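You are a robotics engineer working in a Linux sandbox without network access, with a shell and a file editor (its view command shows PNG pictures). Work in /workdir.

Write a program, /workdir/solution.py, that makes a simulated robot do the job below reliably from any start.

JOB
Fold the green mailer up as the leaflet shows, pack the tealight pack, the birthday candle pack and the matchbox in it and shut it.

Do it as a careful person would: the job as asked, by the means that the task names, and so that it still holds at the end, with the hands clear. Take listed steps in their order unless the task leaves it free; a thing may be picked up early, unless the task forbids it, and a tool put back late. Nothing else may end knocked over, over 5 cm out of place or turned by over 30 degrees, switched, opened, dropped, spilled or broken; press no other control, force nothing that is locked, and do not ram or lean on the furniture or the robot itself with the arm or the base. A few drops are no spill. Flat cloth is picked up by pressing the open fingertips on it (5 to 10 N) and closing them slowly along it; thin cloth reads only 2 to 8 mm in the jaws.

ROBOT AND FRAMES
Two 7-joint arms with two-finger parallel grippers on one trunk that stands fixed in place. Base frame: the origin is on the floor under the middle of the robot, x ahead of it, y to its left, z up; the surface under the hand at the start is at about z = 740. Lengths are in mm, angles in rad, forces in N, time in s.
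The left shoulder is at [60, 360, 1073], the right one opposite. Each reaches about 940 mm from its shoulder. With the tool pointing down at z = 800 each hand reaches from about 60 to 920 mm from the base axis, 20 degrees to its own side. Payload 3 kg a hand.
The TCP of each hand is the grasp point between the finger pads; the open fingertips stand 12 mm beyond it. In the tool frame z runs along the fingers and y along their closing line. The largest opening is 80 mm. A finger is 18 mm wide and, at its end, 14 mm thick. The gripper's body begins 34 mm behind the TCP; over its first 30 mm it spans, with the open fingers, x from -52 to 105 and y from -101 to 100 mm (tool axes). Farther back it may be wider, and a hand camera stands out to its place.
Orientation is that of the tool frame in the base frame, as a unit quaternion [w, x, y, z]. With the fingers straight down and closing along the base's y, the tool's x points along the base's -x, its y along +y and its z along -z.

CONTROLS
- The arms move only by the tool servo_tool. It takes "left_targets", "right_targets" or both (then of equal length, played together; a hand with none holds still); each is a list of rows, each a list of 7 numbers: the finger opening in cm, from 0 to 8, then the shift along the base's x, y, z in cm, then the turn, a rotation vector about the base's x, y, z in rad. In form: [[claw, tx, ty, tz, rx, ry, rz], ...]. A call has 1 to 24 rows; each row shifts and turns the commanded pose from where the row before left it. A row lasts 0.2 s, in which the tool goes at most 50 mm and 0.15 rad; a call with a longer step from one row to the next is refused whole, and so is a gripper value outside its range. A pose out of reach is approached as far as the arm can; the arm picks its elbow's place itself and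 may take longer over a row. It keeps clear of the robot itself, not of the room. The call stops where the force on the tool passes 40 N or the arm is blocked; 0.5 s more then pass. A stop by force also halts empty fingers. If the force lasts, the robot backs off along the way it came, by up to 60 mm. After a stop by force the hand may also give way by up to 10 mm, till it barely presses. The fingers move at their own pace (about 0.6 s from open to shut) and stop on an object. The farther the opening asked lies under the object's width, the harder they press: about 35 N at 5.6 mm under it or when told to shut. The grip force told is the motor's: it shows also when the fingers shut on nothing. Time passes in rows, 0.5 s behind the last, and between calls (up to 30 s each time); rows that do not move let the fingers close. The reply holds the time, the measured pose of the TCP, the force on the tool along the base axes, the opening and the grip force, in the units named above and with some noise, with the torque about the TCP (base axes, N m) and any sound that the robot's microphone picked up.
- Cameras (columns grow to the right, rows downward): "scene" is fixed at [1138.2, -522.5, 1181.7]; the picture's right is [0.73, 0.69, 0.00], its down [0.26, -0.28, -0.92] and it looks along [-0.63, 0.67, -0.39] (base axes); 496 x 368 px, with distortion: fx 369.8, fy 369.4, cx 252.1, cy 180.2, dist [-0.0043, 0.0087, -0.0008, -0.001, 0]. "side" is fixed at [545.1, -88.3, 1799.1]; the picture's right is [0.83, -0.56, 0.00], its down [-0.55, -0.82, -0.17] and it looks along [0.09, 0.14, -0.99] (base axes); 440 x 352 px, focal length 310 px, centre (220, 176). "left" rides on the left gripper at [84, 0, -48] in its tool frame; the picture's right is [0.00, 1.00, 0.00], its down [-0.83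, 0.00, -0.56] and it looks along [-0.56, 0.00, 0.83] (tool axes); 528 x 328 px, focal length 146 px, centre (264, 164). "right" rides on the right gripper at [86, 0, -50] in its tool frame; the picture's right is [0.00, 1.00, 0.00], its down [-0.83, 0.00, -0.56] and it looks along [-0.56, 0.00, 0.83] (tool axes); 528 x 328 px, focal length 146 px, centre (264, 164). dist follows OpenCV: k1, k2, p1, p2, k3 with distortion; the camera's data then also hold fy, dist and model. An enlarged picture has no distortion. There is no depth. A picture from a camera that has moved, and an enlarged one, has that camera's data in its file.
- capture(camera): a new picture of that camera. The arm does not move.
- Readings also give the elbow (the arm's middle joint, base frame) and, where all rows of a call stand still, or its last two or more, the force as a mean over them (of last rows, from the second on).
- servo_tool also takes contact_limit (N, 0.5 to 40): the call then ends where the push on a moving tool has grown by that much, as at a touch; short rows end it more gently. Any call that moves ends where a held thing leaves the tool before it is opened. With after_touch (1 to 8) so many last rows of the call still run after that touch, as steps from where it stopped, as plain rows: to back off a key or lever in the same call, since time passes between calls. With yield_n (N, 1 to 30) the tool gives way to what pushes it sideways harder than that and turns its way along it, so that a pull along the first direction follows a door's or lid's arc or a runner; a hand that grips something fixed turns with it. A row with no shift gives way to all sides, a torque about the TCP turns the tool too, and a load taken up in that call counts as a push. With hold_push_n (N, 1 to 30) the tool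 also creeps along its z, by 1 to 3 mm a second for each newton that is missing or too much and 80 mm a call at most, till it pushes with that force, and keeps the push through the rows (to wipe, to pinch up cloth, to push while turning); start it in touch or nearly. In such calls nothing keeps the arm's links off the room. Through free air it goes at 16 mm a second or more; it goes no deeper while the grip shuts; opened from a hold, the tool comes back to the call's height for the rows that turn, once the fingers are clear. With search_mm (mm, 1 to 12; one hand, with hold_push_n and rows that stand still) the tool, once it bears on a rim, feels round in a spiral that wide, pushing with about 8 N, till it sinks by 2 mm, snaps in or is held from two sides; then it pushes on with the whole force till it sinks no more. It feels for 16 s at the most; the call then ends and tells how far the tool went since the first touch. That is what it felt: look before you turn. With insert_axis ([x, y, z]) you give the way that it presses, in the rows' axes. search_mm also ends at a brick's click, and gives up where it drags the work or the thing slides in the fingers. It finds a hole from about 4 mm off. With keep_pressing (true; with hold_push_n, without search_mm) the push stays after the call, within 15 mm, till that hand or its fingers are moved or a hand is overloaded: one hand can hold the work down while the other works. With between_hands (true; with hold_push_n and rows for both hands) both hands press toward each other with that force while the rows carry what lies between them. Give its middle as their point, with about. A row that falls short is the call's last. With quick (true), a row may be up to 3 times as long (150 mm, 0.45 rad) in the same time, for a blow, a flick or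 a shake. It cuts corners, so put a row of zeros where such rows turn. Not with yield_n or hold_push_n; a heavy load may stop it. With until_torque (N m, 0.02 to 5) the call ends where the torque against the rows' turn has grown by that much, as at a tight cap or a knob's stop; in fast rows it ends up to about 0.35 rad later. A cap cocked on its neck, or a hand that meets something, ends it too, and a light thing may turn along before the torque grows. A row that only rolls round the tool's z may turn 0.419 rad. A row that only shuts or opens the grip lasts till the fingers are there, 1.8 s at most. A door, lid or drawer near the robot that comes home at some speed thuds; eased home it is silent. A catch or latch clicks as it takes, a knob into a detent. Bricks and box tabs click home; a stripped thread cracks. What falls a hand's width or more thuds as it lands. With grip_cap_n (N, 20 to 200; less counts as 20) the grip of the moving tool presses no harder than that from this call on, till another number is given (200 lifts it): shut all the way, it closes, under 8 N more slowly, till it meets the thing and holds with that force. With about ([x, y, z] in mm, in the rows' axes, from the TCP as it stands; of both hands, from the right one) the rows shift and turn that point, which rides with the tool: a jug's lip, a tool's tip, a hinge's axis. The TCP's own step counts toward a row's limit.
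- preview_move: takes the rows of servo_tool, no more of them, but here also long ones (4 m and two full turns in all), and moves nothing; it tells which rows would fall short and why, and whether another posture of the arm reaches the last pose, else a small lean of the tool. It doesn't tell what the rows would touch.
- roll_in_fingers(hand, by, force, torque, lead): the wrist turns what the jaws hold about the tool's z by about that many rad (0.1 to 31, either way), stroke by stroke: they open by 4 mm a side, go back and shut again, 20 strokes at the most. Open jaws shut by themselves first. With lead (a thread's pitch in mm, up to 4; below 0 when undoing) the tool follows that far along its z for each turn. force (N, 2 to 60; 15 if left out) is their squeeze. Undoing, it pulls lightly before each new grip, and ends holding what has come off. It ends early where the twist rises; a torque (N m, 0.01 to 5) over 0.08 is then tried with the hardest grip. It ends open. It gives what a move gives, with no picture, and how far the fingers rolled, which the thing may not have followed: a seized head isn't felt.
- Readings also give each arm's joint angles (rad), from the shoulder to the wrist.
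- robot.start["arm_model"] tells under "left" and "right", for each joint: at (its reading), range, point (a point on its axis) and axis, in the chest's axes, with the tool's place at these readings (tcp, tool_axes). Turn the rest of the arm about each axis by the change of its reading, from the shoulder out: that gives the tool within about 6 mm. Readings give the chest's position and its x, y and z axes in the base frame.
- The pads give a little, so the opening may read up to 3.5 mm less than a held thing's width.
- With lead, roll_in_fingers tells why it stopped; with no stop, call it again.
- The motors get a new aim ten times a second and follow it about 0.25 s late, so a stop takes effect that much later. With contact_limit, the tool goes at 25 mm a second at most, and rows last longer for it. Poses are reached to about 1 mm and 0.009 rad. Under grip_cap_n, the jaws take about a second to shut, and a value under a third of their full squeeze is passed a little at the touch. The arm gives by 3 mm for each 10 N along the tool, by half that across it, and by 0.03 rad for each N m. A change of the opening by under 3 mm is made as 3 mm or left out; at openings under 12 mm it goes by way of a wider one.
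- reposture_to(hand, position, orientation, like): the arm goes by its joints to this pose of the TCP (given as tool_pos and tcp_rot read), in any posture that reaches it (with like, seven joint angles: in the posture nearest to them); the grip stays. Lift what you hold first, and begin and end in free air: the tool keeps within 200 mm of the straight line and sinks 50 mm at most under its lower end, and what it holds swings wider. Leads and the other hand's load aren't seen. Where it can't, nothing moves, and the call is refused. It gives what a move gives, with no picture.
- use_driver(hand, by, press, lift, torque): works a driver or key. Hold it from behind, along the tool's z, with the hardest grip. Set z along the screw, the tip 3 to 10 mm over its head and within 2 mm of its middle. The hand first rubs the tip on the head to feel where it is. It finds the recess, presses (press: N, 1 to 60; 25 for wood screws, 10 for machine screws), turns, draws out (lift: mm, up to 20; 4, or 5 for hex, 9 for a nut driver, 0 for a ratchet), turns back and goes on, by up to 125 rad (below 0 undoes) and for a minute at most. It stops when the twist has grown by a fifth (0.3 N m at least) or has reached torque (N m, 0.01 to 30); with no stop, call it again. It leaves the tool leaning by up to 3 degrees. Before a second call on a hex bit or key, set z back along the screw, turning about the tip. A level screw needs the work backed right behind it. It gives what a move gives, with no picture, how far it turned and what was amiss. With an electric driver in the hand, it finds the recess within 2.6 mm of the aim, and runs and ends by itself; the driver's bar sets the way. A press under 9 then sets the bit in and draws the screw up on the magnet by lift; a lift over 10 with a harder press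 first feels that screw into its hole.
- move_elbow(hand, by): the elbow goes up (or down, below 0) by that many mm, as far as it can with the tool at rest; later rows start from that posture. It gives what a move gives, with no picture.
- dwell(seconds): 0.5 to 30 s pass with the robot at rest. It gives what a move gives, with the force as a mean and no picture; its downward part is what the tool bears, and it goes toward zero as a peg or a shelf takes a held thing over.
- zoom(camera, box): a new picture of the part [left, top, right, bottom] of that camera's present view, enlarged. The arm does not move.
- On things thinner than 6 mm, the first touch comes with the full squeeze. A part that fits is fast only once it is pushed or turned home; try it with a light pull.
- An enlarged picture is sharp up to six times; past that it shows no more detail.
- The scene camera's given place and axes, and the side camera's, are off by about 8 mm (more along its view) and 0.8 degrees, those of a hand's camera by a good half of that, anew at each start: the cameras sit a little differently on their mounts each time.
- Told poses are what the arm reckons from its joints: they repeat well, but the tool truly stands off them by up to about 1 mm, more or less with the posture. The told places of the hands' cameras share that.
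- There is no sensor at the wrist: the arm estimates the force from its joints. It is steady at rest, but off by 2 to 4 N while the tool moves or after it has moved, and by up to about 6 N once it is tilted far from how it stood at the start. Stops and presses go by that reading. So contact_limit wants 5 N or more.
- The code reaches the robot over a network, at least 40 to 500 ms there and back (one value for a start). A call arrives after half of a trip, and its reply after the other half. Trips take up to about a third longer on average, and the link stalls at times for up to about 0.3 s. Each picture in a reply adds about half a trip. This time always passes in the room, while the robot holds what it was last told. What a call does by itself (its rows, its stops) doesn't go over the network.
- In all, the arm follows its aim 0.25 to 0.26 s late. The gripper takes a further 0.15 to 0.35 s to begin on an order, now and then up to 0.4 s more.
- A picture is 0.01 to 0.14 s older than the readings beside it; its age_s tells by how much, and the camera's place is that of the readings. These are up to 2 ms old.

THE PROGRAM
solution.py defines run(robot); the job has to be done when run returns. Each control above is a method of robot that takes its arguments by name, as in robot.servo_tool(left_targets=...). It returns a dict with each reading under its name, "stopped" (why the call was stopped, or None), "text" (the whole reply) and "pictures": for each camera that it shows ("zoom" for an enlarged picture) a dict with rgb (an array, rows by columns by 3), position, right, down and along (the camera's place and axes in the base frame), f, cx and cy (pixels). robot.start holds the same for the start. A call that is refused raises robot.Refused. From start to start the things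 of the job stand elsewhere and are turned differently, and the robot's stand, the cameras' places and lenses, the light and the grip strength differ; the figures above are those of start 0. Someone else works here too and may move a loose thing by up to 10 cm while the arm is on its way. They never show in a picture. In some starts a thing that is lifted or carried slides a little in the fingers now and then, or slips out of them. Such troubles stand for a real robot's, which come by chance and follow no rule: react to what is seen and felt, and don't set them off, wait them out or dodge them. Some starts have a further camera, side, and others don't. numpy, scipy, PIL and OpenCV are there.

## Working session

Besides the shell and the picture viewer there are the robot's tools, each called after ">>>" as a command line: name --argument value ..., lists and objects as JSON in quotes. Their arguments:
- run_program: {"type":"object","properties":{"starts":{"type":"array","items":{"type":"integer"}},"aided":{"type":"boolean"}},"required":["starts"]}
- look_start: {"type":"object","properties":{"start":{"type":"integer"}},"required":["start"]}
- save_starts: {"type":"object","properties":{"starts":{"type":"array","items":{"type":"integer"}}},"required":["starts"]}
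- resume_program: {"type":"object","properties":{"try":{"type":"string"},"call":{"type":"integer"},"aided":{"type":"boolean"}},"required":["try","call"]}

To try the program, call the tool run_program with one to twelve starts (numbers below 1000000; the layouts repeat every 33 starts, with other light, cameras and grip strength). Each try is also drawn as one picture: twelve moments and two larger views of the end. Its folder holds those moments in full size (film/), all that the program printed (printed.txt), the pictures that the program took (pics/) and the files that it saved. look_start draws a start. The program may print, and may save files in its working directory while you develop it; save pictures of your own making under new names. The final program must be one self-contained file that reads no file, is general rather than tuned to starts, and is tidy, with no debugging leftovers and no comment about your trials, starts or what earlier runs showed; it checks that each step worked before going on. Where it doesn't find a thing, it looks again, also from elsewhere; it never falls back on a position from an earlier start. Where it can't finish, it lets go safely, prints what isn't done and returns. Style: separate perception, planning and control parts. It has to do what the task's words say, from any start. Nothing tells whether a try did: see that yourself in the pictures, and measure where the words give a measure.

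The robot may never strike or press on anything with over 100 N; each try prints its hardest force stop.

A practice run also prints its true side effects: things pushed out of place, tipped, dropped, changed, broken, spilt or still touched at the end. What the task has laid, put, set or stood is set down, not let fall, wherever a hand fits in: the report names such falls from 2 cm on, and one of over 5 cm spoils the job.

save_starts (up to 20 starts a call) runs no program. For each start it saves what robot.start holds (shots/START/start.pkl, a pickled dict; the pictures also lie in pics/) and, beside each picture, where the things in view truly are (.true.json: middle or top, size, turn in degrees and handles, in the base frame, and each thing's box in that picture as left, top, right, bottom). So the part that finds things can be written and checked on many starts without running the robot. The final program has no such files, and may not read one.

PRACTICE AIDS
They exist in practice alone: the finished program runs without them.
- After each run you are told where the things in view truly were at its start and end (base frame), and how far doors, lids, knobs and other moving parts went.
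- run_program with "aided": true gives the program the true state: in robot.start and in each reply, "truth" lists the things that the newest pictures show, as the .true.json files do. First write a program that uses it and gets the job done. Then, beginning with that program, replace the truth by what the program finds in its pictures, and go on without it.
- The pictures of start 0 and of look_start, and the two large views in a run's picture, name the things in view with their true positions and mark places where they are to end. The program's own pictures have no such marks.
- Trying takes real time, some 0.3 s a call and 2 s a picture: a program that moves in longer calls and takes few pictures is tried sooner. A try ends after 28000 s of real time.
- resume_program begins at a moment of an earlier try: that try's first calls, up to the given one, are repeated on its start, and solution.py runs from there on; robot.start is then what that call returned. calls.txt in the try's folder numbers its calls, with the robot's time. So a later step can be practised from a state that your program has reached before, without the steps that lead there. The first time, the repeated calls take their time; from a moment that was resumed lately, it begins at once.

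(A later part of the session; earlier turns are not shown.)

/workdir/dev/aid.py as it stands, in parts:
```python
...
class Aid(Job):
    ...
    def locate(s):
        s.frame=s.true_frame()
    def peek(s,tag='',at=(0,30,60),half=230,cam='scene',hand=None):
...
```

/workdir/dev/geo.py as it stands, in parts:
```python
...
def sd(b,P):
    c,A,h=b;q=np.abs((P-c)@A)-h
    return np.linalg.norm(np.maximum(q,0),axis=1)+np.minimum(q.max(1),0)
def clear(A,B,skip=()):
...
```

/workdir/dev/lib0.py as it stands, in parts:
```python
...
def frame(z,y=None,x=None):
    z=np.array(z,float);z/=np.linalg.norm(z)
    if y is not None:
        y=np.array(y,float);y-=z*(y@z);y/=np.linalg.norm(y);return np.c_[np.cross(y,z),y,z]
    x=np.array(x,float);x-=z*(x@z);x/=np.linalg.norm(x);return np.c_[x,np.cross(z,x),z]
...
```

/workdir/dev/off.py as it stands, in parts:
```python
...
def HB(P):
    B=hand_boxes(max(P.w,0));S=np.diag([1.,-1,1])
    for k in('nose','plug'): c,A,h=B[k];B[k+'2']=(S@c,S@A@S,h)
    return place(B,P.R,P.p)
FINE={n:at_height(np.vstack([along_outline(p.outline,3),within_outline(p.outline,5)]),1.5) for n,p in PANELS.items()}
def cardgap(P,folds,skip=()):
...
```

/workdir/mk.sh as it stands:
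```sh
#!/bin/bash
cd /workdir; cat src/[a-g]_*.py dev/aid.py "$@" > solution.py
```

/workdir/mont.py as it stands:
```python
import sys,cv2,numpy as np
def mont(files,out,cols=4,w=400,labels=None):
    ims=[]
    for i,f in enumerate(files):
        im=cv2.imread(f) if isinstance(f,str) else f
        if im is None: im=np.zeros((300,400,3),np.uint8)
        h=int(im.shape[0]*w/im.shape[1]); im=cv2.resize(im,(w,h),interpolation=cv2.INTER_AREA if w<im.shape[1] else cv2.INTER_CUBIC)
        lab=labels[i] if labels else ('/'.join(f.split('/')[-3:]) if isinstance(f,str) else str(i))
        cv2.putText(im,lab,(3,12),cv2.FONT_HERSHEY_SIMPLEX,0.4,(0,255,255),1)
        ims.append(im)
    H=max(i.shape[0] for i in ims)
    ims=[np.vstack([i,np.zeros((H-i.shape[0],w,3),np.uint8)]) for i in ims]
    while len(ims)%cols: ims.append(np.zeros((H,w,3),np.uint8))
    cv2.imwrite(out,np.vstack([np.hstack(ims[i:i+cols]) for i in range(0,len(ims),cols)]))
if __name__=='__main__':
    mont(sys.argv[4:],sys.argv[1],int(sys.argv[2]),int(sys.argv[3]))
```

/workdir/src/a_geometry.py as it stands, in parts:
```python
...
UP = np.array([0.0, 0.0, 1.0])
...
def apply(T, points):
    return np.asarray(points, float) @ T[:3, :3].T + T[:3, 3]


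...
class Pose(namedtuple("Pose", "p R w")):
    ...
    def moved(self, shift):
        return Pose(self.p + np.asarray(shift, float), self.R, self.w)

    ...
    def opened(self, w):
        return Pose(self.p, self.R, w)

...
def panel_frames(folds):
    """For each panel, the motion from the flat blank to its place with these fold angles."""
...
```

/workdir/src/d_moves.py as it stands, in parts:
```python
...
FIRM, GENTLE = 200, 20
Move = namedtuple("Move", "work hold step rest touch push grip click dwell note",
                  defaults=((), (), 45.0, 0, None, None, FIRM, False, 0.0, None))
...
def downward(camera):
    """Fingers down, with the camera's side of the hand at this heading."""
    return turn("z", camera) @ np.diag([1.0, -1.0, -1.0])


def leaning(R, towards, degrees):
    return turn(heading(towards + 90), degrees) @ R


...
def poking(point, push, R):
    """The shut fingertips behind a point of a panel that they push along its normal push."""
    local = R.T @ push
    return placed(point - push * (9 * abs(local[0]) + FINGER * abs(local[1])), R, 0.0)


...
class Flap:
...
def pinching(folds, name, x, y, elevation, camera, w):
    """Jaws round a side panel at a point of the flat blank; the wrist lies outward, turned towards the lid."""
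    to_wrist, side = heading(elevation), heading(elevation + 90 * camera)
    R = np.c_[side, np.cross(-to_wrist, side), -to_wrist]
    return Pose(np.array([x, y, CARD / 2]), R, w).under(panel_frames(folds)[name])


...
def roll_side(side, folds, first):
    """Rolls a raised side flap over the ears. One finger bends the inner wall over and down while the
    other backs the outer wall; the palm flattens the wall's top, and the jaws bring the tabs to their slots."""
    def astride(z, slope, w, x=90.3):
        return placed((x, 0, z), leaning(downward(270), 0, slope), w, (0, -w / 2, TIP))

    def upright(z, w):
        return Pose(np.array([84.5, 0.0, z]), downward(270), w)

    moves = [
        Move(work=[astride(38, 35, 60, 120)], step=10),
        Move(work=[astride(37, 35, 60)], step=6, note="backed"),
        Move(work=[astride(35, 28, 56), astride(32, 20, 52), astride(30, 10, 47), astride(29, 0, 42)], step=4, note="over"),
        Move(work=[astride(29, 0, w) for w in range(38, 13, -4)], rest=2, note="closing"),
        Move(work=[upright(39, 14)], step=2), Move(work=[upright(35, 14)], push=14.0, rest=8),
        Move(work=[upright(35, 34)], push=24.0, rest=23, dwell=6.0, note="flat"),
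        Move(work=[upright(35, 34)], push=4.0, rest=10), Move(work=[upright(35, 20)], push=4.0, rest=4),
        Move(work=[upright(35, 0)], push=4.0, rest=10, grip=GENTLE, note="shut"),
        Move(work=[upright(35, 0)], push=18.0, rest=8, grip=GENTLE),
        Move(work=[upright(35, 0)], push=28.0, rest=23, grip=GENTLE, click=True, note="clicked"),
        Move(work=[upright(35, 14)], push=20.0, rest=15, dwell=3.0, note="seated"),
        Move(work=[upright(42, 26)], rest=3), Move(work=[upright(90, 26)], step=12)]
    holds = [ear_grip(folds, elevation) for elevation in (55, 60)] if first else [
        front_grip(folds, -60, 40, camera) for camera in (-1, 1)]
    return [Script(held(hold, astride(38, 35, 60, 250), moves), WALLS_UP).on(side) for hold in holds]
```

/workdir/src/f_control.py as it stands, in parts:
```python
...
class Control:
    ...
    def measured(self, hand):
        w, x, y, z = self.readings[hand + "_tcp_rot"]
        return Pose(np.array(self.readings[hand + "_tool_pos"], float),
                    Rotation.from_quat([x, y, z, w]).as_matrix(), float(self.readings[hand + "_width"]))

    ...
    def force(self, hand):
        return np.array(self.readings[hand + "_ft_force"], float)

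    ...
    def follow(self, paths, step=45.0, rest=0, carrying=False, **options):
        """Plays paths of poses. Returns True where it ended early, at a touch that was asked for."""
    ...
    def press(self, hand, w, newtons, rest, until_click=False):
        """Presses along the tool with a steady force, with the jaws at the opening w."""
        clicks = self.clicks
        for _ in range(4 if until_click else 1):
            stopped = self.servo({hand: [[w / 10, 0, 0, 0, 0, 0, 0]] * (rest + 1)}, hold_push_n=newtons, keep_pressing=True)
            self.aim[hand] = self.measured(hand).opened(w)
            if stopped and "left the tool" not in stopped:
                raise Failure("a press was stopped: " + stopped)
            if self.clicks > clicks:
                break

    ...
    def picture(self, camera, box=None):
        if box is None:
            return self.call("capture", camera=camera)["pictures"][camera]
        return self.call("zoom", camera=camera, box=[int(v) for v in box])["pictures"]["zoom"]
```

>>> resume_program --try "runs/061_start8" --call 205 --aided true

```text
start 8: the program ran to its end; ended at 698 s after 148 calls; force stops 0; side effects: none; picture: runs/062_start8/film.png
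truly, at the start (base frame, mm): green mailer middle [536.0, 137.0, 741.0], turned -71.0 degrees; tealight pack middle [744.0, -168.0, 749.0], turned 167.0 degrees; green mailer inside top [540.0, 139.0, 743.0], turned -71.0 degrees; birthday candle pack middle [743.0, -15.0, 748.0], turned 124.0 degrees; matchbox middle [812.0, 34.0, 748.0], turned 137.0 degrees; green mailer left back ear middle [586.0, 272.0, 741.0], turned to 0.0 degrees (shut 90.0, open 0.0); green mailer left wall top middle [486.0, 286.0, 741.0], turned to 0.0 degrees (shut 90.0, open 0.0); green mailer left outer wall middle [498.0, 252.0, 741.0], turned to -0.0 degrees (shut 90.0, open 0.0); green mailer left inner wall middle [475.0, 319.0, 741.0], turned to 0.0 degrees (shut 90.0, open 0.0); green mailer left lid wing middle [676.0, 292.0, 741.0], turned to 0.0 degrees (shut 90.0, open 0.0); green mailer back wall middle [623.0, 167.0, 741.0], turned to -0.0 degrees (shut 90.0, open 0.0); green mailer right inner wall middle [598.0, -45.0, 741.0], turned to 0.0 degrees (shut 90.0, open 0.0); green mailer left front ear middle [415.0, 214.0, 741.0], turned to -0.0 degrees (shut 90.0, open 0.0); green mailer right wall top middle [587.0, -11.0, 741.0], turned to 0.0 degrees (shut 90.0, open 0.0); green mailer lid middle [708.0, 196.0, 741.0], turned to -0.0 degrees (shut 90.0, open 0.0); green mailer right outer wall middle [575.0, 23.0, 741.0], turned to -0.0 degrees (shut 90.0, open 0.0)
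truly, at the end (base frame, mm): green mailer middle [598.0, 66.0, 741.0], turned -81.0 degrees; tealight pack middle [744.0, -168.0, 749.0], turned 167.0 degrees; green mailer inside top [602.0, 67.0, 743.0], turned -81.0 degrees; birthday candle pack middle [743.0, -15.0, 748.0], turned 124.0 degrees; matchbox middle [812.0, 34.0, 748.0], turned 137.0 degrees; green mailer tuck flap middle [695.0, 82.0, 945.0], turned to -4.2 degrees (shut 90.0, open 0.0); green mailer left lid wing middle [637.0, 154.0, 869.0], turned to 81.8 degrees (shut 90.0, open 0.0); green mailer lid middle [673.0, 78.0, 862.0], turned to -11.6 degrees (shut 90.0, open 0.0); green mailer left inner wall middle [582.0, 162.0, 805.0], turned to 68.7 degrees (shut 90.0, open 0.0); green mailer left wall top middle [577.0, 193.0, 795.0], turned to 48.6 degrees (shut 90.0, open 0.0); green mailer right lid wing middle [689.0, -22.0, 863.0], turned to 1.3 degrees (shut 90.0, open 0.0); green mailer left front ear middle [551.0, 146.0, 773.0], turned to 86.3 degrees (shut 90.0, open 0.0); green mailer left back ear middle [617.0, 158.0, 774.0], turned to 84.7 degrees (shut 90.0, open 0.0); green mailer left outer wall middle [580.0, 174.0, 767.0], turned to 50.3 degrees (shut 90.0, open 0.0); green mailer right wall top middle [612.0, -18.0, 807.0], turned to 85.0 degrees (shut 90.0, open 0.0); green mailer front wall middle [539.0, 56.0, 774.0], turned to 89.4 degrees (shut 90.0, open 0.0)
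truly, parts that move: green mailer left back ear turns from 90 (shut) to 0 (open) degrees: 0 at the start, -0.9 to 115.7 on the way, 84.7 at the end; green mailer left wall top turns from 90 (shut) to 0 (open) degrees: 0 at the start, -0.3 to 91.3 on the way, 48.6 at the end; green mailer left outer wall turns from 90 (shut) to 0 (open) degrees: -0 at the start, -0 to 90.4 on the way, 50.3 at the end; green mailer left inner wall turns from 90 (shut) to 0 (open) degrees: 0 at the start, 0 to 129.2 on the way, 68.7 at the end; green mailer left lid wing turns from 90 (shut) to 0 (open) degrees: 0 at the start, 0 to 135.3 on the way, 81.8 at the end; green mailer back wall turns from 90 (shut) to 0 (open) degrees: -0 at the start, -0 to 90.3 on the way, 87.3 at the end; green mailer right inner wall turns from 90 (shut) to 0 (open) degrees: 0 at the start, 0 to 110.1 on the way, 94.3 at the end; green mailer left front ear turns from 90 (shut) to 0 (open) degrees: -0 at the start, -0.8 to 126 on the way, 86.3 at the end
| l[-11.5   1.4   7.3] r[ 7.2 -3.4  6.6] w 78.5 2.9
#89 carried | top+=85 be-=89 inner+=94 outer+=90 fe+=90 outer-=86 top-=5 wing+=1? wing-=135 inner-=19 front=90 back=88? tuck=-4? lid=-12? be+=90? fe-=89 | box [ 1.  -0.1  3. ] 0 1 | l[-4.1  1.5 -0.3] r[ 1.4 -0.8  5.4] w 2.8 2.9
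#98 raised | top+=85 be-=84 inner+=94? outer+=90? fe+=90 outer-=45 top-=6 wing+=1 wing-=79 inner-=32 front=90? back=87 tuck=-4 lid=-12 be+=90? fe-=86 | box [-0.2 -0.9  1. ] 0 0 | l[-0.3  1.8 -2.1] r[-2.9 -2.4  0.2] w 49.8 39.9
plan (0, {'work': 'left', 'hold': 'right'}, 1.02) 0.2s
#111 backed | top+=85 be-=89 inner+=94 outer+=90 fe+=90 outer-=84 top-=20 wing+=1? wing-=90 inner-=80 front=90 back=88? tuck=-4? lid=-12? be+=90? fe-=89 | box [1.2 1.  2. ] -0 0 | l[-3.1  0.9 -0.5] r[ 1.4 -2.6  7.5] w 60.2 2.9
#114 over | top+=85 be-=89 inner+=94 outer+=90 fe+=90 outer-=88 top-=21 wing+=1? wing-=90? inner-=121 front=90 back=87 tuck=-4? lid=-12? be+=90? fe-=89 | box [1.2 1.  1. ] -0 0 | l[-1.5 -0.1  2. ] r[ 0.7 -1.7  7.2] w 41.9 2.9
#117 closing | top+=85 be-=90 inner+=94 outer+=90 fe+=90 outer-=90 top-=42 wing+=1? wing-=90? inner-=128 front=90 back=87? tuck=-4? lid=-12? be+=90 fe-=90 | box [-0.7  1.3  2. ] -0 0 | l[2.6 0.8 0. ] r[-2.8  0.1  7.1] w 15.5 2.9
STOP stopped in row 2 (left hand): the held thing left the tool; the commanded pose is now the measured o
#124 flat | top+=85 be-=89 inner+=94 outer+=90 fe+=90 outer-=89 top-=91 wing+=1? wing-=90? inner-=69 front=90 back=87 tuck=-4? lid=-12? be+=90? fe-=90 | box [-0.5  2.3  1. ] -0 0 | l[-0.6 -5.  23.7] r[-3.2  0.1  7.1] w 34.3 2.9
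#129 shut | top+=85 be-=90 inner+=94 outer+=90 fe+=90 outer-=90 top-=72 wing+=1? wing-=90? inner-=103 front=90 back=87 tuck=-4? lid=-12? be+=90? fe-=90 | box [-0.7  1.3  1. ] -0 0 | l[-0.7 -2.7  4.8] r[-3.1 -0.7  7.5] w 13.9 2.9
#136 clicked | top+=85 be-=90 inner+=94 outer+=90 fe+=90 outer-=90 top-=70 wing+=1? wing-=90? inner-=106 front=89 back=87 tuck=-4? lid=-12? be+=90? fe-=90 | box [-0.5  2.3  1. ] -0 0 | l[-5.3 -7.  28.7] r[-2.6  0.2  6.9] w 12.3 2.9
#140 seated | top+=85 be-=90 inner+=94 outer+=90 fe+=90 outer-=90 top-=71 wing+=1? wing-=90? inner-=105 front=89 back=87 tuck=-4? lid=-12? be+=90? fe-=90 | box [-0.5  2.3  1. ] -0 0 | l[-2.7 -4.7 19.4] r[-2.9  0.1  6.8] w 14.3 2.9
#148 rolled | top+=85 be-=85 inner+=94? outer+=90? fe+=90? outer-=50 top-=49 wing+=1 wing-=82 inner-=69 front=89 back=88 tuck=-4 lid=-12 be+=90? fe-=86 | box [14.7  2.6  1. ] -1 0 | l[-1.9  1.1 -1.5] r[-2.8  0.2  0.3] w 26.3 39.9
```

```bash
cd /workdir; cut -c1-260 runs/062_start8/printed.txt | head -20; cat last.sh; ./last.sh 4 440 12
```

```text
#10 start | top+=88 inner+=92 outer+=90 fe+=90 outer-=1? wing+=1 wing-=48 front=88 back=90 tuck=-4 lid=-10 be+=90 | box [0.2 0.3 1. ] 0 0 | l[0.4 2.6 0.6] r[-0.5 -0.2 -0.5] w 39.8 23.5
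plan (0, {'work': 'right', 'hold': 'left'}, 1.06) 0.1s
#18 slid | top+=88 inner+=92 outer+=90 fe+=90 wing+=1 wing-=48? front=88 back=90 tuck=-4? lid=-10 be+=90 fe-=-1 | box [68.3 42.4  2. ] -7 0 | l[ 0.3  0.9 -0.8] r[-1.1  0.  -0.2] w 39.8 2.7
now at [593.4  79. ] -80.1
plan (0, {'work': 'left', 'hold': 'right'}, 1.03) 0.3s
#35 pushed | top+=88 inner+=92 outer+=90 fe+=90 wing+=1? wing-=48 front=90 back=90 tuck=-4? lid=-10? be+=90? fe-=126 | box [0.1 0.6 2. ] 0 0 | l[-0.5  1.2 -1.6] r[-1.4 -1.3  7.6] w 0.0 2.9
#42 front ear | top+=88 inner+=92 outer+=90 fe+=90 wing+=1 wing-=48 front=90 back=90 tuck=-4 lid=-10 be+=90? fe-=74 | box [-1.1 -0.3  1. ] 0 0 | l[0.5 0.8 1.1] r[-2.4 -1.1  0.5] w 0.0 39.9
plan (0, {'work': 'left', 'hold': 'right'}, 1.02) 0.3s
#57 pushed | top+=88 be-=116 inner+=92 outer+=90 fe+=90 wing+=1? wing-=119 front=90 back=87 tuck=-4? lid=-10? be+=90? fe-=117 | box [2.6 2.4 1. ] -1 0 | l[-1.2 -0.9 -1.4] r[-0.5  1.2  8.8] w 0.0 2.9
#64 back ear | top+=88 be-=68 inner+=92 outer+=90 fe+=90 wing+=1 wing-=68 front=90? back=87 tuck=-4 lid=-12 be+=90? fe-=74 | box [0.2 0.8 1. ] -0 0 | l[-0.7  2.8 -1. ] r[-2.9 -0.5 -0.4] w 0.0 39.9
plan (0, {'work': 'left', 'hold': 'right'}, 1.0) 0.4s
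#80 caught | top+=88 be-=68? inner+=92 outer+=90 fe+=90 top-=13 wing+=1 wing-=68? inner-=28 front=90 back=88 tuck=-4? lid=-12? be+=90 fe-=73? | box [4.1 0.4 1. ] 0 0 | l[-11.5   1.4   7.3] r[ 7.2 -3.4  6.6] w 78.5 2.9
#89 carried | top+=85 be-=89 inner+=94 outer+=90 fe+=90 outer-=86 top-=5 wing+=1? wing-=135 inner-=19 front=90 back=88? tuck=-4? lid=-12? be+=90? fe-=89 | box [ 1.  -0.1  3. ] 0 1 | l[-4.1  1.5 -0.3] r[ 1.4 -0.8  5.4] w 2.8 2.9
#98 raised | top+=85 be-=84 inner+=94? outer+=90? fe+=90 outer-=45 top-=6 wing+=1 wing-=79 inner-=32 front=90? back=87 tuck=-4 lid=-12 be+=90? fe-=86 | box [-0.2 -0.9  1. ] 0 0 | l[-0.3  1.8 -2.1] r[-2.9 -2.4  0.2] w 49.8 39.9
plan (0, {'work': 'left', 'hold': 'right'}, 1.02) 0.2s
#111 backed | top+=85 be-=89 inner+=94 outer+=90 fe+=90 outer-=84 top-=20 wing+=1? wing-=90 inner-=80 front=90 back=88? tuck=-4? lid=-12? be+=90? fe-=89 | box [1.2 1.  2. ] -0 0 | l[-3.1  0.9 -0.5] r[ 1.4 -2.6  7.5] w 60.2 2.9
#114 over | top+=85 be-=89 inner+=94 outer+=90 fe+=90 outer-=88 top-=21 wing+=1? wing-=90? inner-=121 front=90 back=87 tuck=-4? lid=-12? be+=90? fe-=89 | box [1.2 1.  1. ] -0 0 | l[-1.5 -0.1  2. ] r[ 0.7 -1.7  7.2] w 41.9 2.9
#117 closing | top+=85 be-=90 inner+=94 outer+=90 fe+=90 outer-=90 top-=42 wing+=1? wing-=90? inner-=128 front=90 back=87? tuck=-4? lid=-12? be+=90 fe-=90 | box [-0.7  1.3  2. ] -0 0 | l[2.6 0.8 0. ] r[-2.8  0.1  7.1] w 15.5 2.9
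STOP stopped in row 2 (left hand): the held thing left the tool; the commanded pose is now the measured o
#124 flat | top+=85 be-=89 inner+=94 outer+=90 fe+=90 outer-=89 top-=91 wing+=1? wing-=90? inner-=69 front=90 back=87 tuck=-4? lid=-12? be+=90? fe-=90 | box [-0.5  2.3  1. ] -0 0 | l[-0.6 -5.  23.7] r[-3.2  0.1  7.1] w 34.3 2.9
#!/bin/bash
# usage: last.sh cols width [n pics] [run dir]
cd /workdir; d=${4:-$(ls -d runs/* | tail -1)}; echo $d
python3 mont.py /tmp/m.png ${1:-3} ${2:-450} $(ls $d/pics/*zoom.png | tail -${3:-12})
runs/062_start8
```

View /tmp/m.png

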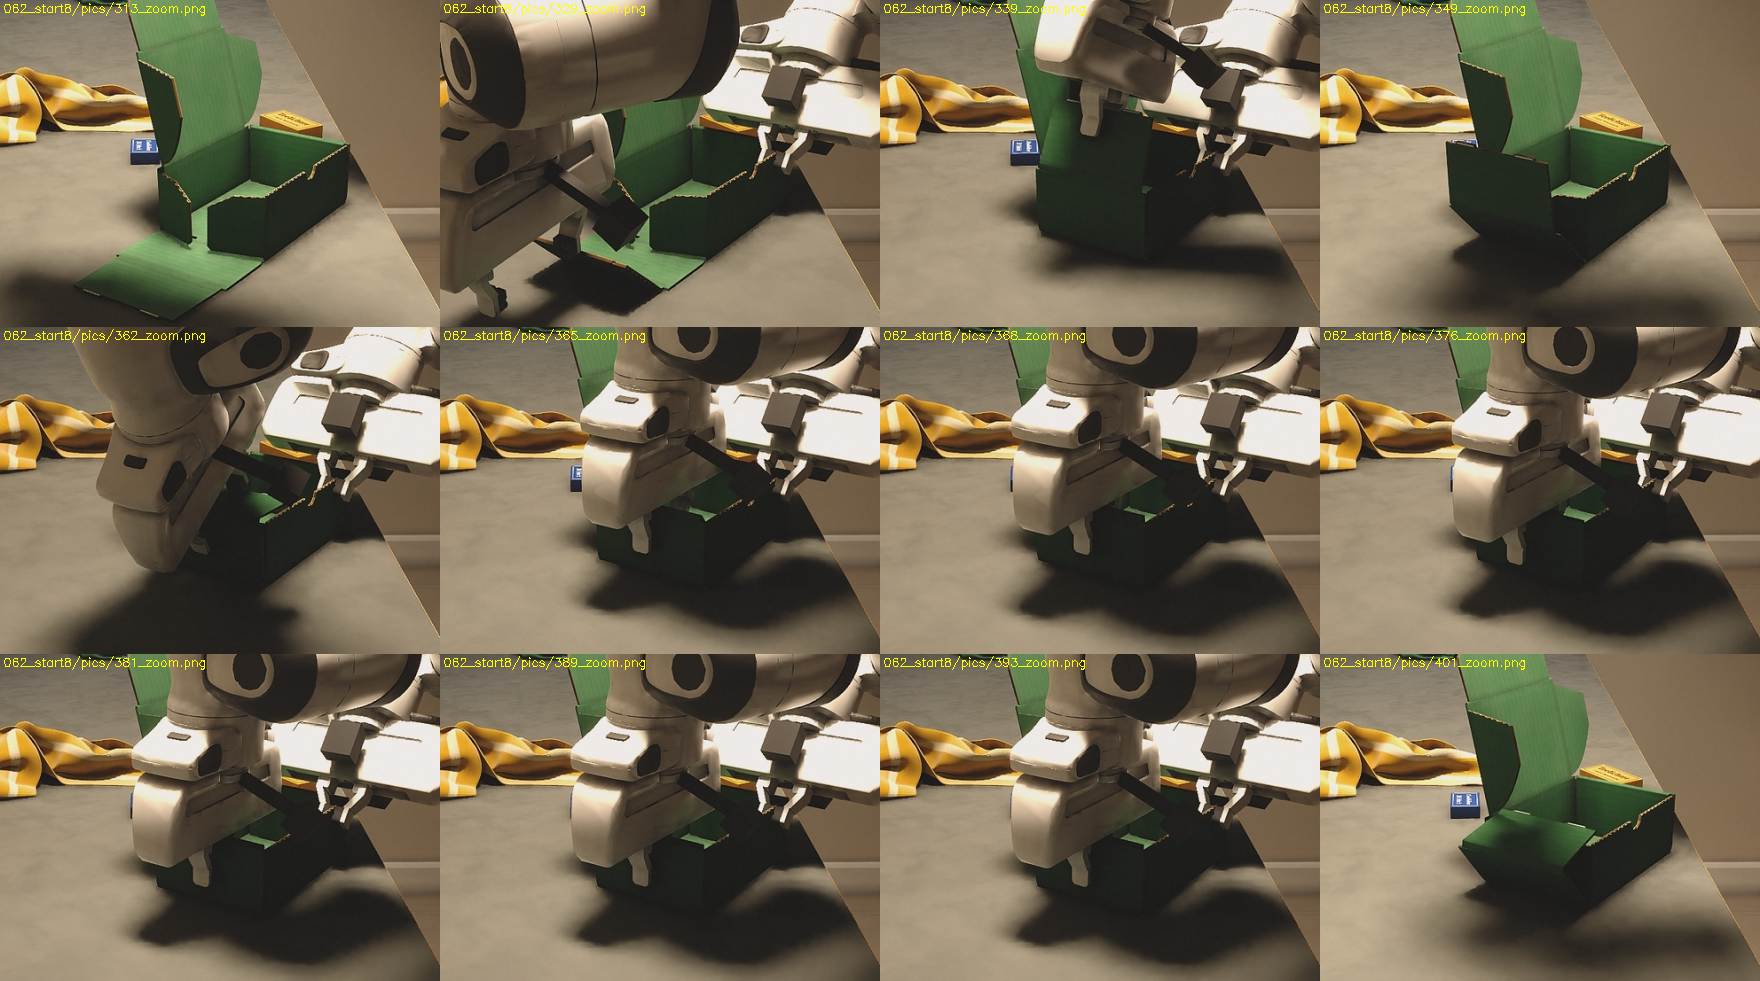

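```bash
cd /workdir; cut -c1-230 runs/061_start8/printed.txt | head -14; echo; cut -c1-230 runs/060_start8/printed.txt | head -24; echo; grep -n "" runs/062_start8/calls.txt | tail -42 | cut -c1-100 | tr '\n' ';'
```

```text
(34, 4) [81.3 -2.4 34.8] {'outer+': 89.0, 'top+': 81.9, 'inner+': 79.2, 'front': 84.4, 'back': 90.0} [-1.9 -2.7  4.6] 34.0 0.3 [-0.2 -0.6  1. ]
(20, 4) [81.4 -2.9 34.9] {'outer+': 89.1, 'top+': 79.9, 'inner+': 88.7, 'front': 84.4, 'back': 90.0} [-3.8 -0.9  4.2] 20.3 0.7 [-0.2 -0.6  1. ]
(0, 4) [83.5 -3.4 36.1] {'outer+': 90.3, 'top+': 70.0, 'inner+': 110.1, 'front': 84.4, 'back': 90.2} [ 3.4 -3.6  3.4] 9.2 17.9 [-1.1 -0.3  2. ]
(0, 14) [83.4 -3.3 36. ] {'outer+': 90.4, 'top+': 70.0, 'inner+': 110.0, 'front': 84.4, 'back': 90.2} [ 5.8 -7.6 14.9] 9.2 18.0 [-1.1 -0.3  1. ]
(0, 20) [83.3 -3.3 35.9] {'outer+': 90.4, 'top+': 70.6, 'inner+': 109.5, 'front': 84.4, 'back': 90.2} [  7.  -10.7  21.1] 9.2 18.3 [-1.1 -0.3  1. ]
(0, 25) [83.3 -3.  35.1] {'outer+': 90.3, 'top+': 75.8, 'inner+': 104.4, 'front': 84.4, 'back': 90.3} [  6.9 -11.4  26.3] 9.4 18.6 [-1.1 -0.3  1. ]
     heard click, click
(0, 28) [83.2 -2.3 34.7] {'outer+': 90.4, 'top+': 80.5, 'inner+': 99.8, 'front': 87.0, 'back': 90.3} [  7.6 -12.4  28.4] 9.5 18.6 [-2.1  0.   1. ]
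(14, 20) [82.1 -2.4 33.7] {'outer+': 90.4, 'top+': 89.0, 'inner+': 91.4, 'front': 87.3, 'back': 90.3} [ 3.3 -6.9 19.8] 13.4 0.1 [-2.1  0.   1. ]
open [81.4 -2.4 33.9] {'outer+': 90.4, 'top+': 88.2, 'inner+': 91.4, 'front': 87.8, 'back': 90.3} [ 1.1 -2.9  9.9] 23.5 0.1 [-2.1  0.   1. ]
#24 up | outer+=90 inner+=92 top+=88 fe+=90 outer-=1 wing-=48 front=88? back=90? wing+=1 be+=90 | box [-1.4 -1.2  2. ] -1 0 | l[-1.6  2.4  6.8] r[ 0.1 -1.5 -1.1] w 2.8 23.5
#27 waited | outer+=90 inner+=92 top+=88 fe+=90 outer-=1 wing-=48 front=88? back=90? wing+=1 be+=90 | box [-1.4 -1.2  3. ] -1 1 | l[-0.2  1.4  5.6] r[-0.  -1.5 -1.2] w 2.8 23.5

(34, 4) [81.3 -2.4 34.8] {'outer+': 89.0, 'top+': 81.9, 'inner+': 79.2, 'front': 84.4, 'back': 90.0} [-1.9 -2.7  4.6] 34.0 0.3 [-0.2 -0.6  2. ]
(20, 4) [81.2 -2.8 34.8] {'outer+': 89.1, 'top+': 80.2, 'inner+': 88.4, 'front': 84.4, 'back': 90.0} [-4.4 -0.8  4.3] 20.2 0.5 [-0.2 -0.6  1. ]
(0, 4) [83.1 -3.1 36.2] {'outer+': 90.3, 'top+': 68.4, 'inner+': 111.6, 'front': 84.4, 'back': 90.4} [ 0.5 -3.1  4.4] 9.2 36.1 [-2.1  0.   2. ]
(0, 14) [83.2 -2.8 35.9] {'outer+': 90.3, 'top+': 68.4, 'inner+': 111.6, 'front': 84.4, 'back': 90.4} [ 1.6 -4.6 13.7] 9.2 36.0 [-2.1  0.   1. ]
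(0, 28) [83.1 -2.7 35.9] {'outer+': 90.3, 'top+': 68.6, 'inner+': 111.4, 'front': 84.4, 'back': 90.4} [  4.5 -11.5  28.3] 9.2 36.0 [-2.1  0.   1. ]
(0, 28) [83.  -2.5 35.8] {'outer+': 90.3, 'top+': 69.0, 'inner+': 111.0, 'front': 84.4, 'back': 90.5} [  4.4 -10.9  27.9] 9.2 35.6 [-2.1  0.   1. ]
STOP stopped in row 1 (right hand): the force on the tool passed its limit at 52 N (the readings are from
     heard click, click
FAILURE a press was stopped: stopped in row 1 (right hand): the force on the tool passed its limit at 52 N (the readings are from after the stop); the commanded pose is now the measured one
#18 failed | outer+=90 inner+=90 top+=90 fe+=90 outer-=1 wing-=48 front=88 back=90? be+=90 | box [-2.1  0.   2. ] -1 0 | l[-0.2  2.9  0.6] r[-1.2 -0.1  1. ] w 2.8 18.8

312:312 613.0 s servo_tool;313:313 616.4 s servo_tool;314:314 618.1 s servo_tool;315:315 618.4 s zoom;316:316 618.8 s capture;317:317 621.2 s servo_tool;318:318 621.5 s zoom;319:319 621.9 s capture;320:320 624.6 s servo_tool;321:321 624.8 s zoom;322:322 625.2 s capture;323:323 626.6 s servo_tool;324:324 627.8 s servo_tool;325:325 630.3 s servo_tool;326:326 636.1 s servo_tool;327:327 642.9 s dwell;328:328 643.1 s zoom;329:329 643.5 s capture;330:330 646.6 s servo_tool;331:331 648.8 s servo_tool;332:332 652.1 s servo_tool;333:333 652.4 s zoom;334:334 652.8 s capture;335:335 655.4 s servo_tool;336:336 661.0 s servo_tool;337:337 666.5 s servo_tool;338:338 672.1 s servo_tool;339:339 677.8 s servo_tool;340:340 678.1 s zoom;341:341 678.5 s capture;342:342 682.6 s servo_tool;343:343 686.3 s dwell;344:344 686.6 s zoom;345:345 686.9 s capture;346:346 688.6 s servo_tool;347:347 690.2 s servo_tool;348:348 691.3 s servo_tool;349:349 693.3 s servo_tool;350:350 694.6 s servo_tool;351:351 696.6 s servo_tool;352:352 696.9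 s zoom;353:353 697.3 s capture;
```

```bash
cd /workdir; cat > dev/x5.py <<'E'
def main(j):
    j.locate();c=j.control;h='left'
    def show(t):
        c.picture(h);print(t,apply(np.linalg.inv(j.frame),c.measured(h).p),{k:j.tfolds.get(k) for k in('outer-','top-','inner-')},j.frame[:3,:3].T@c.force(h),c.readings[h+'_width'],c.readings[h+'_finger_force'])
    c.caps[h]=20
    for w,n,rest,g in((0,3,8,200),(0,4,6,20),(0,18,8,20),(0,28,23,20),(0,28,23,20),(14,20,20,20)):
        c.grip=g;c.press(h,w,n,rest);show((w,n,g))
    P=c.aim[h]
    c.follow({h:[P.moved(UP*5).opened(24)]},rest=3);show('open')
    c.follow({h:[P.moved(UP*60).opened(24)]},step=10);j.peek('up')
E
./mk.sh dev/x5.py
```

```text
(no output)
```

>>> resume_program --try "runs/062_start8" --call 334 --aided true

```text
start 8: the program ran to its end; ended at 685 s after 20 calls; force stops 0; side effects: parcel front is still touched; parcel left dust is still touched; picture: runs/063_start8/film.png
truly, at the start (base frame, mm): green mailer middle [536.0, 137.0, 741.0], turned -71.0 degrees; tealight pack middle [744.0, -168.0, 749.0], turned 167.0 degrees; green mailer inside top [540.0, 139.0, 743.0], turned -71.0 degrees; birthday candle pack middle [743.0, -15.0, 748.0], turned 124.0 degrees; matchbox middle [812.0, 34.0, 748.0], turned 137.0 degrees; green mailer left back ear middle [586.0, 272.0, 741.0], turned to 0.0 degrees (shut 90.0, open 0.0); green mailer left wall top middle [486.0, 286.0, 741.0], turned to 0.0 degrees (shut 90.0, open 0.0); green mailer left outer wall middle [498.0, 252.0, 741.0], turned to -0.0 degrees (shut 90.0, open 0.0); green mailer left inner wall middle [475.0, 319.0, 741.0], turned to 0.0 degrees (shut 90.0, open 0.0); green mailer left lid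 wing middle [676.0, 292.0, 741.0], turned to 0.0 degrees (shut 90.0, open 0.0); green mailer back wall middle [623.0, 167.0, 741.0], turned to -0.0 degrees (shut 90.0, open 0.0); green mailer right inner wall middle [598.0, -45.0, 741.0], turned to 0.0 degrees (shut 90.0, open 0.0); green mailer left front ear middle [415.0, 214.0, 741.0], turned to -0.0 degrees (shut 90.0, open 0.0); green mailer right wall top middle [587.0, -11.0, 741.0], turned to 0.0 degrees (shut 90.0, open 0.0); green mailer lid middle [708.0, 196.0, 741.0], turned to -0.0 degrees (shut 90.0, open 0.0); green mailer right outer wall middle [575.0, 23.0, 741.0], turned to -0.0 degrees (shut 90.0, open 0.0)
truly, at the end (base frame, mm): green mailer middle [595.0, 80.0, 741.0], turned -80.0 degrees; tealight pack middle [744.0, -168.0, 749.0], turned 167.0 degrees; green mailer inside top [599.0, 80.0, 743.0], turned -80.0 degrees; birthday candle pack middle [743.0, -15.0, 748.0], turned 124.0 degrees; matchbox middle [812.0, 34.0, 748.0], turned 137.0 degrees; green mailer left wall top middle [580.0, 164.0, 807.0], turned to 88.0 degrees (shut 90.0, open 0.0); green mailer left inner wall middle [581.0, 160.0, 775.0], turned to 91.3 degrees (shut 90.0, open 0.0); green mailer left outer wall middle [580.0, 167.0, 774.0], turned to 89.6 degrees (shut 90.0, open 0.0); green mailer left front ear middle [548.0, 158.0, 773.0], turned to 89.5 degrees (shut 90.0, open 0.0); green mailer front wall middle [537.0, 69.0, 774.0], turned to 89.5 degrees (shut 90.0, open 0.0); green mailer right wall top middle [610.0, -4.0, 807.0], turned to 85.0 degrees (shut 90.0, open 0.0); green mailer right inner wall middle [609.0, -1.0, 775.0], turned to 94.3 degrees (shut 90.0, open 0.0); green mailer right outer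 wall middle [610.0, -8.0, 774.0], turned to 89.6 degrees (shut 90.0, open 0.0); green mailer left lid wing middle [634.0, 157.0, 868.0], turned to 108.7 degrees (shut 90.0, open 0.0); green mailer right back ear middle [643.0, 1.0, 773.0], turned to 89.5 degrees (shut 90.0, open 0.0); green mailer back wall middle [654.0, 90.0, 774.0], turned to 88.7 degrees (shut 90.0, open 0.0)
truly, parts that move: green mailer left back ear turns from 90 (shut) to 0 (open) degrees: 0 at the start, -0.1 to 115.7 on the way, 89.5 at the end; green mailer left wall top turns from 90 (shut) to 0 (open) degrees: 0 at the start, -0.3 to 91.3 on the way, 88 at the end; green mailer left outer wall turns from 90 (shut) to 0 (open) degrees: -0 at the start, -0 to 90.4 on the way, 89.6 at the end; green mailer left inner wall turns from 90 (shut) to 0 (open) degrees: 0 at the start, 0 to 129.2 on the way, 91.3 at the end; green mailer left lid wing turns from 90 (shut) to 0 (open) degrees: 0 at the start, 0 to 135.3 on the way, 108.7 at the end; green mailer back wall turns from 90 (shut) to 0 (open) degrees: -0 at the start, -0 to 90.3 on the way, 88.7 at the end; green mailer right inner wall turns from 90 (shut) to 0 (open) degrees: 0 at the start, 0 to 94.3 on the way, 94.3 at the end; green mailer left front ear turns from 90 (shut) to 0 (open) degrees: -0 at the start, -0.8 to 126 on the way, 89.5 at the end
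(0, 3, 200) [-83.9  -1.9  36.7] {'outer-': 90.0, 'top-': 69.1, 'inner-': 111.0} [-1.6  1.8  2.7] 9.2 36.4
(0, 4, 20) [-83.9  -1.9  36.7] {'outer-': 90.0, 'top-': 69.2, 'inner-': 110.8} [-2.1  1.   4.9] 9.2 22.3
(0, 18, 20) [-83.7  -1.8  36.6] {'outer-': 90.2, 'top-': 69.4, 'inner-': 110.7} [-5.2 -3.1 17.6] 9.2 21.7
(0, 28, 20) [-83.6  -1.7  35.8] {'outer-': 90.0, 'top-': 75.4, 'inner-': 104.8} [-6.4 -6.5 27.6] 9.4 22.3
(0, 28, 20) [-83.5  -1.5  35.6] {'outer-': 90.0, 'top-': 77.2, 'inner-': 103.1} [-6.8 -6.4 27.8] 9.4 22.5
     heard click, click
(14, 20, 20) [-82.2  -1.5  34.2] {'outer-': 90.4, 'top-': 89.1, 'inner-': 91.3} [-3.1 -3.8 21.4] 14.4 0.0
open [-83.1  -1.9  34.4] {'outer-': 90.0, 'top-': 88.1, 'inner-': 91.3} [-0.9 -4.6 10.1] 24.4 0.0
#20 up | inner-=91 outer-=90 fe-=90 top-=88 be-=90 fe+=90 front=90 top+=85 inner+=94 outer+=90 back=87? be+=90? wing-=109 | box [1.1 0.4 2. ] 0 0 | l[-1.6  1.8 -0.4] r[-1.6 -0.2  7.4] w 24.4 2.9
```

```bash
cd /workdir; python3 - <<'E'
s=open('src/d_moves.py').read()
s=s.replace('''        Move(work=[upright(35, 0)], push=4.0, rest=10, grip=GENTLE, note="shut"),
''','''        Move(work=[upright(35, 0)], push=3.0, rest=10, note="shut"),
''')
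open('src/d_moves.py','w').write(s)
s=open('src/f_control.py').read()
s=s.replace("range(4 if until_click else 1)","range(2 if until_click else 1)")
open('src/f_control.py','w').write(s)
E
sed -n '/^def hand_boxes/,/^def place/p' dev/geo.py; tail -1 runs/063_start8/calls.txt
cat > /tmp/t.py <<'E'
exec(open('dev/off.py').read())
BOX={'front':89,'back':88,'lid':-12,'tuck':-4}
for g in'+-': BOX.update({'outer'+g:90,'top'+g:88,'inner'+g:92,'front_ear'+g:90,'back_ear'+g:90})
def poke(a,towards,lean,cam=0,pt=(124,203)):
    T=panel_frames({**BOX,'wing+':a})['wing+']
    R=leaning(downward(towards+cam),towards,lean)
    return poking(apply(T,(*pt,0)),T[:3,2],R)
def gap2(P,folds):
    A=HB(P);best=1e9
    for n,T in panel_frames(folds).items():
        if n[:3] not in('lid','tuc','win','top','fro'): continue
        pts=apply(T,FINE[n][::2])
        for k,b in A.items():
            if n=='wing+' and k[0] in 'tf': continue
            best=min(best,sd(b,pts).min()-1.5)
    return best
print(list(HB(poke(0,0,0)).keys()))
for x,l,cam in((-30,40,-1),(0,45,-1)):
  H=pinching(BOX,'tuck',x,283,90+l,cam,0);print('hold',x,l,cam,H.R[:,0],cardgap(H,{**BOX,'wing-':80})[:3]);HH=HB(H)
  for a in(0,30,60,90,120,150):
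    print(a,' '.join('%d/%d:%d,%d'%(t,l,gap2(P,{**BOX,'wing+':a}),clear(HB(P),HH)) for t in(10,-20,-50,-80) for l in(25,40,55) for P in[poke(a,t,l)]))
E
python3 /tmp/t.py
```

```text
def hand_boxes(w):
    h=w/2
    B={'tip+':box(-9,9,h,h+14,-6,12),'tip-':box(-9,9,-h-14,-h,-6,12),
       'fin+':box(-10,10,h+6,h+22,-20,-6),'fin-':box(-10,10,-h-22,-h-6,-20,-6),
       'root+':box(-10,10,h+12,h+26,-34,-20),'root-':box(-10,10,-h-26,-h-12,-34,-20),
       'palm':box(-22,22,-100,100,-55,-34),'palm2':box(-27,27,-103,103,-78,-55),'palm3':box(-32,32,-103,103,-100,-78),
       'blk':box(-52,-22,-16,16,-82,-35),'plug':box(-12,12,40,104,-126,-100),
       'stalk':box(30,80,-5,5,-100,-62),
       'wrist':box(-42,42,-42,42,-260,-100),'wrist2':box(-42,42,-42,42,-260,-100,rot('z',45)),
       'nose':box(40,90,-30,30,-140,-105,rot('z',225))}
    B['cam']=(np.array([93.5,0,-61.5]),rot('y',-34),np.array([15.,15,15]))
    return B
def place(B,R,p): return {k:(R@c+p,R@A,h) for k,(c,A,h) in B.items()}
354 684.4 s capture
['tip+', 'tip-', 'fin+', 'fin-', 'root+', 'root-', 'palm', 'palm2', 'palm3', 'blk', 'plug', 'stalk', 'wrist', 'wrist2', 'nose', 'cam', 'nose2', 'plug2']
hold -30 40 -1 [0.8 0.2 0.6] [(-1.5, 'tuck', 'tip-'), (27.9, 'lid', 'tip+'), (46.4, 'wing-', 'blk')]Traceback (most recent call last):
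  File "/tmp/t.py", line 21, in <module>
    print(a,' '.join('%d/%d:%d,%d'%(t,l,gap2(P,{**BOX,'wing+':a}),clear(HB(P),HH)) for t in(10,-20,-50,-80) for l in(25,40,55) for P in[poke(a,t,l)]))
            ~~~~~~~~^^^^^^^^^^^^^^^^^^^^^^^^^^^^^^^^^^^^^^^^^^^^^^^^^^^^^^^^^^^^^^^^^^^^^^^^^^^^^^^^^^^^^^^^^^^^^^^^^^^^^^^^^^^^^^^^^^^^^^^^^^^^^^^^^
  File "/tmp/t.py", line 21, in <genexpr>
    print(a,' '.join('%d/%d:%d,%d'%(t,l,gap2(P,{**BOX,'wing+':a}),clear(HB(P),HH)) for t in(10,-20,-50,-80) for l in(25,40,55) for P in[poke(a,t,l)]))
                     ~~~~~~~~~~~~~^~~~~~~~~~~~~~~~~~~~~~~~~~~~~~~~~~~~~~~~~~~~~~~~
TypeError: %d format: a real number is required, not tuple
```

```bash
cd /workdir; sed -i 's/clear(HB(P),HH))/clear(HB(P),HH)[0])/; s/((-30,40,-1),(0,45,-1))/((-30,40,-1),(-20,40,1))/' /tmp/t.py; python3 /tmp/t.py | tail -14
```

```text
hold -30 40 -1 [0.8 0.2 0.6] [(-1.5, 'tuck', 'tip-'), (27.9, 'lid', 'tip+'), (46.4, 'wing-', 'blk')]
0 10/25:17,75 10/40:18,110 10/55:20,145 -20/25:15,89 -20/40:14,123 -20/55:15,143 -50/25:13,69 -50/40:15,103 -50/55:17,117 -80/25:9,43 -80/40:14,58 -80/55:20,71
30 10/25:21,78 10/40:24,113 10/55:27,147 -20/25:18,99 -20/40:19,130 -20/55:20,148 -50/25:15,81 -50/40:15,117 -50/55:16,133 -80/25:14,56 -80/40:15,70 -80/55:16,82
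60 10/25:25,71 10/40:28,101 10/55:31,134 -20/25:23,90 -20/40:26,126 -20/55:29,144 -50/25:19,90 -50/40:20,119 -50/55:22,136 -80/25:16,57 -80/40:15,73 -80/55:16,92
90 10/25:3,59 10/40:15,83 10/55:26,111 -20/25:27,71 -20/40:30,107 -20/55:32,124 -50/25:25,77 -50/40:27,104 -50/55:30,123 -80/25:21,41 -80/40:22,65 -80/55:23,86
120 10/25:-10,43 10/40:-3,66 10/55:6,91 -20/25:11,50 -20/40:22,81 -20/55:27,97 -50/25:28,48 -50/40:31,76 -50/55:33,99 -80/25:27,26 -80/40:29,49 -80/55:31,70
150 10/25:-12,20 10/40:-11,44 10/55:-9,69 -20/25:-7,32 -20/40:1,60 -20/55:12,77 -50/25:15,23 -50/40:17,49 -50/55:17,72 -80/25:22,0 -80/40:24,22 -80/55:25,47
hold -20 40 1 [-0.8 -0.2 -0.6] [(-1.5, 'tuck', 'palm'), (27.9, 'lid', 'tip+'), (46.9, 'wing-', 'cam')]
0 10/25:17,92 10/40:18,117 10/55:20,135 -20/25:15,95 -20/40:14,115 -20/55:15,133 -50/25:13,78 -50/40:15,97 -50/55:17,111 -80/25:9,35 -80/40:14,51 -80/55:20,65
30 10/25:21,95 10/40:24,119 10/55:27,137 -20/25:18,103 -20/40:19,120 -20/55:20,138 -50/25:15,88 -50/40:15,113 -50/55:16,126 -80/25:14,49 -80/40:15,64 -80/55:16,77
60 10/25:25,84 10/40:28,108 10/55:31,124 -20/25:23,100 -20/40:26,117 -20/55:29,135 -50/25:19,86 -50/40:20,110 -50/55:22,127 -80/25:16,48 -80/40:15,66 -80/55:16,87
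90 10/25:3,68 10/40:15,90 10/55:26,102 -20/25:27,77 -20/40:30,98 -20/55:32,115 -50/25:25,67 -50/40:27,95 -50/55:30,115 -80/25:21,35 -80/40:22,59 -80/55:23,80
120 10/25:-10,50 10/40:-3,69 10/55:6,81 -20/25:11,50 -20/40:22,72 -20/55:27,88 -50/25:28,38 -50/40:31,66 -50/55:33,92 -80/25:27,18 -80/40:29,41 -80/55:31,65
150 10/25:-12,25 10/40:-11,47 10/55:-9,60 -20/25:-7,29 -20/40:1,51 -20/55:12,68 -50/25:15,13 -50/40:17,40 -50/55:17,65 -80/25:22,-7 -80/40:24,14 -80/55:25,40
```

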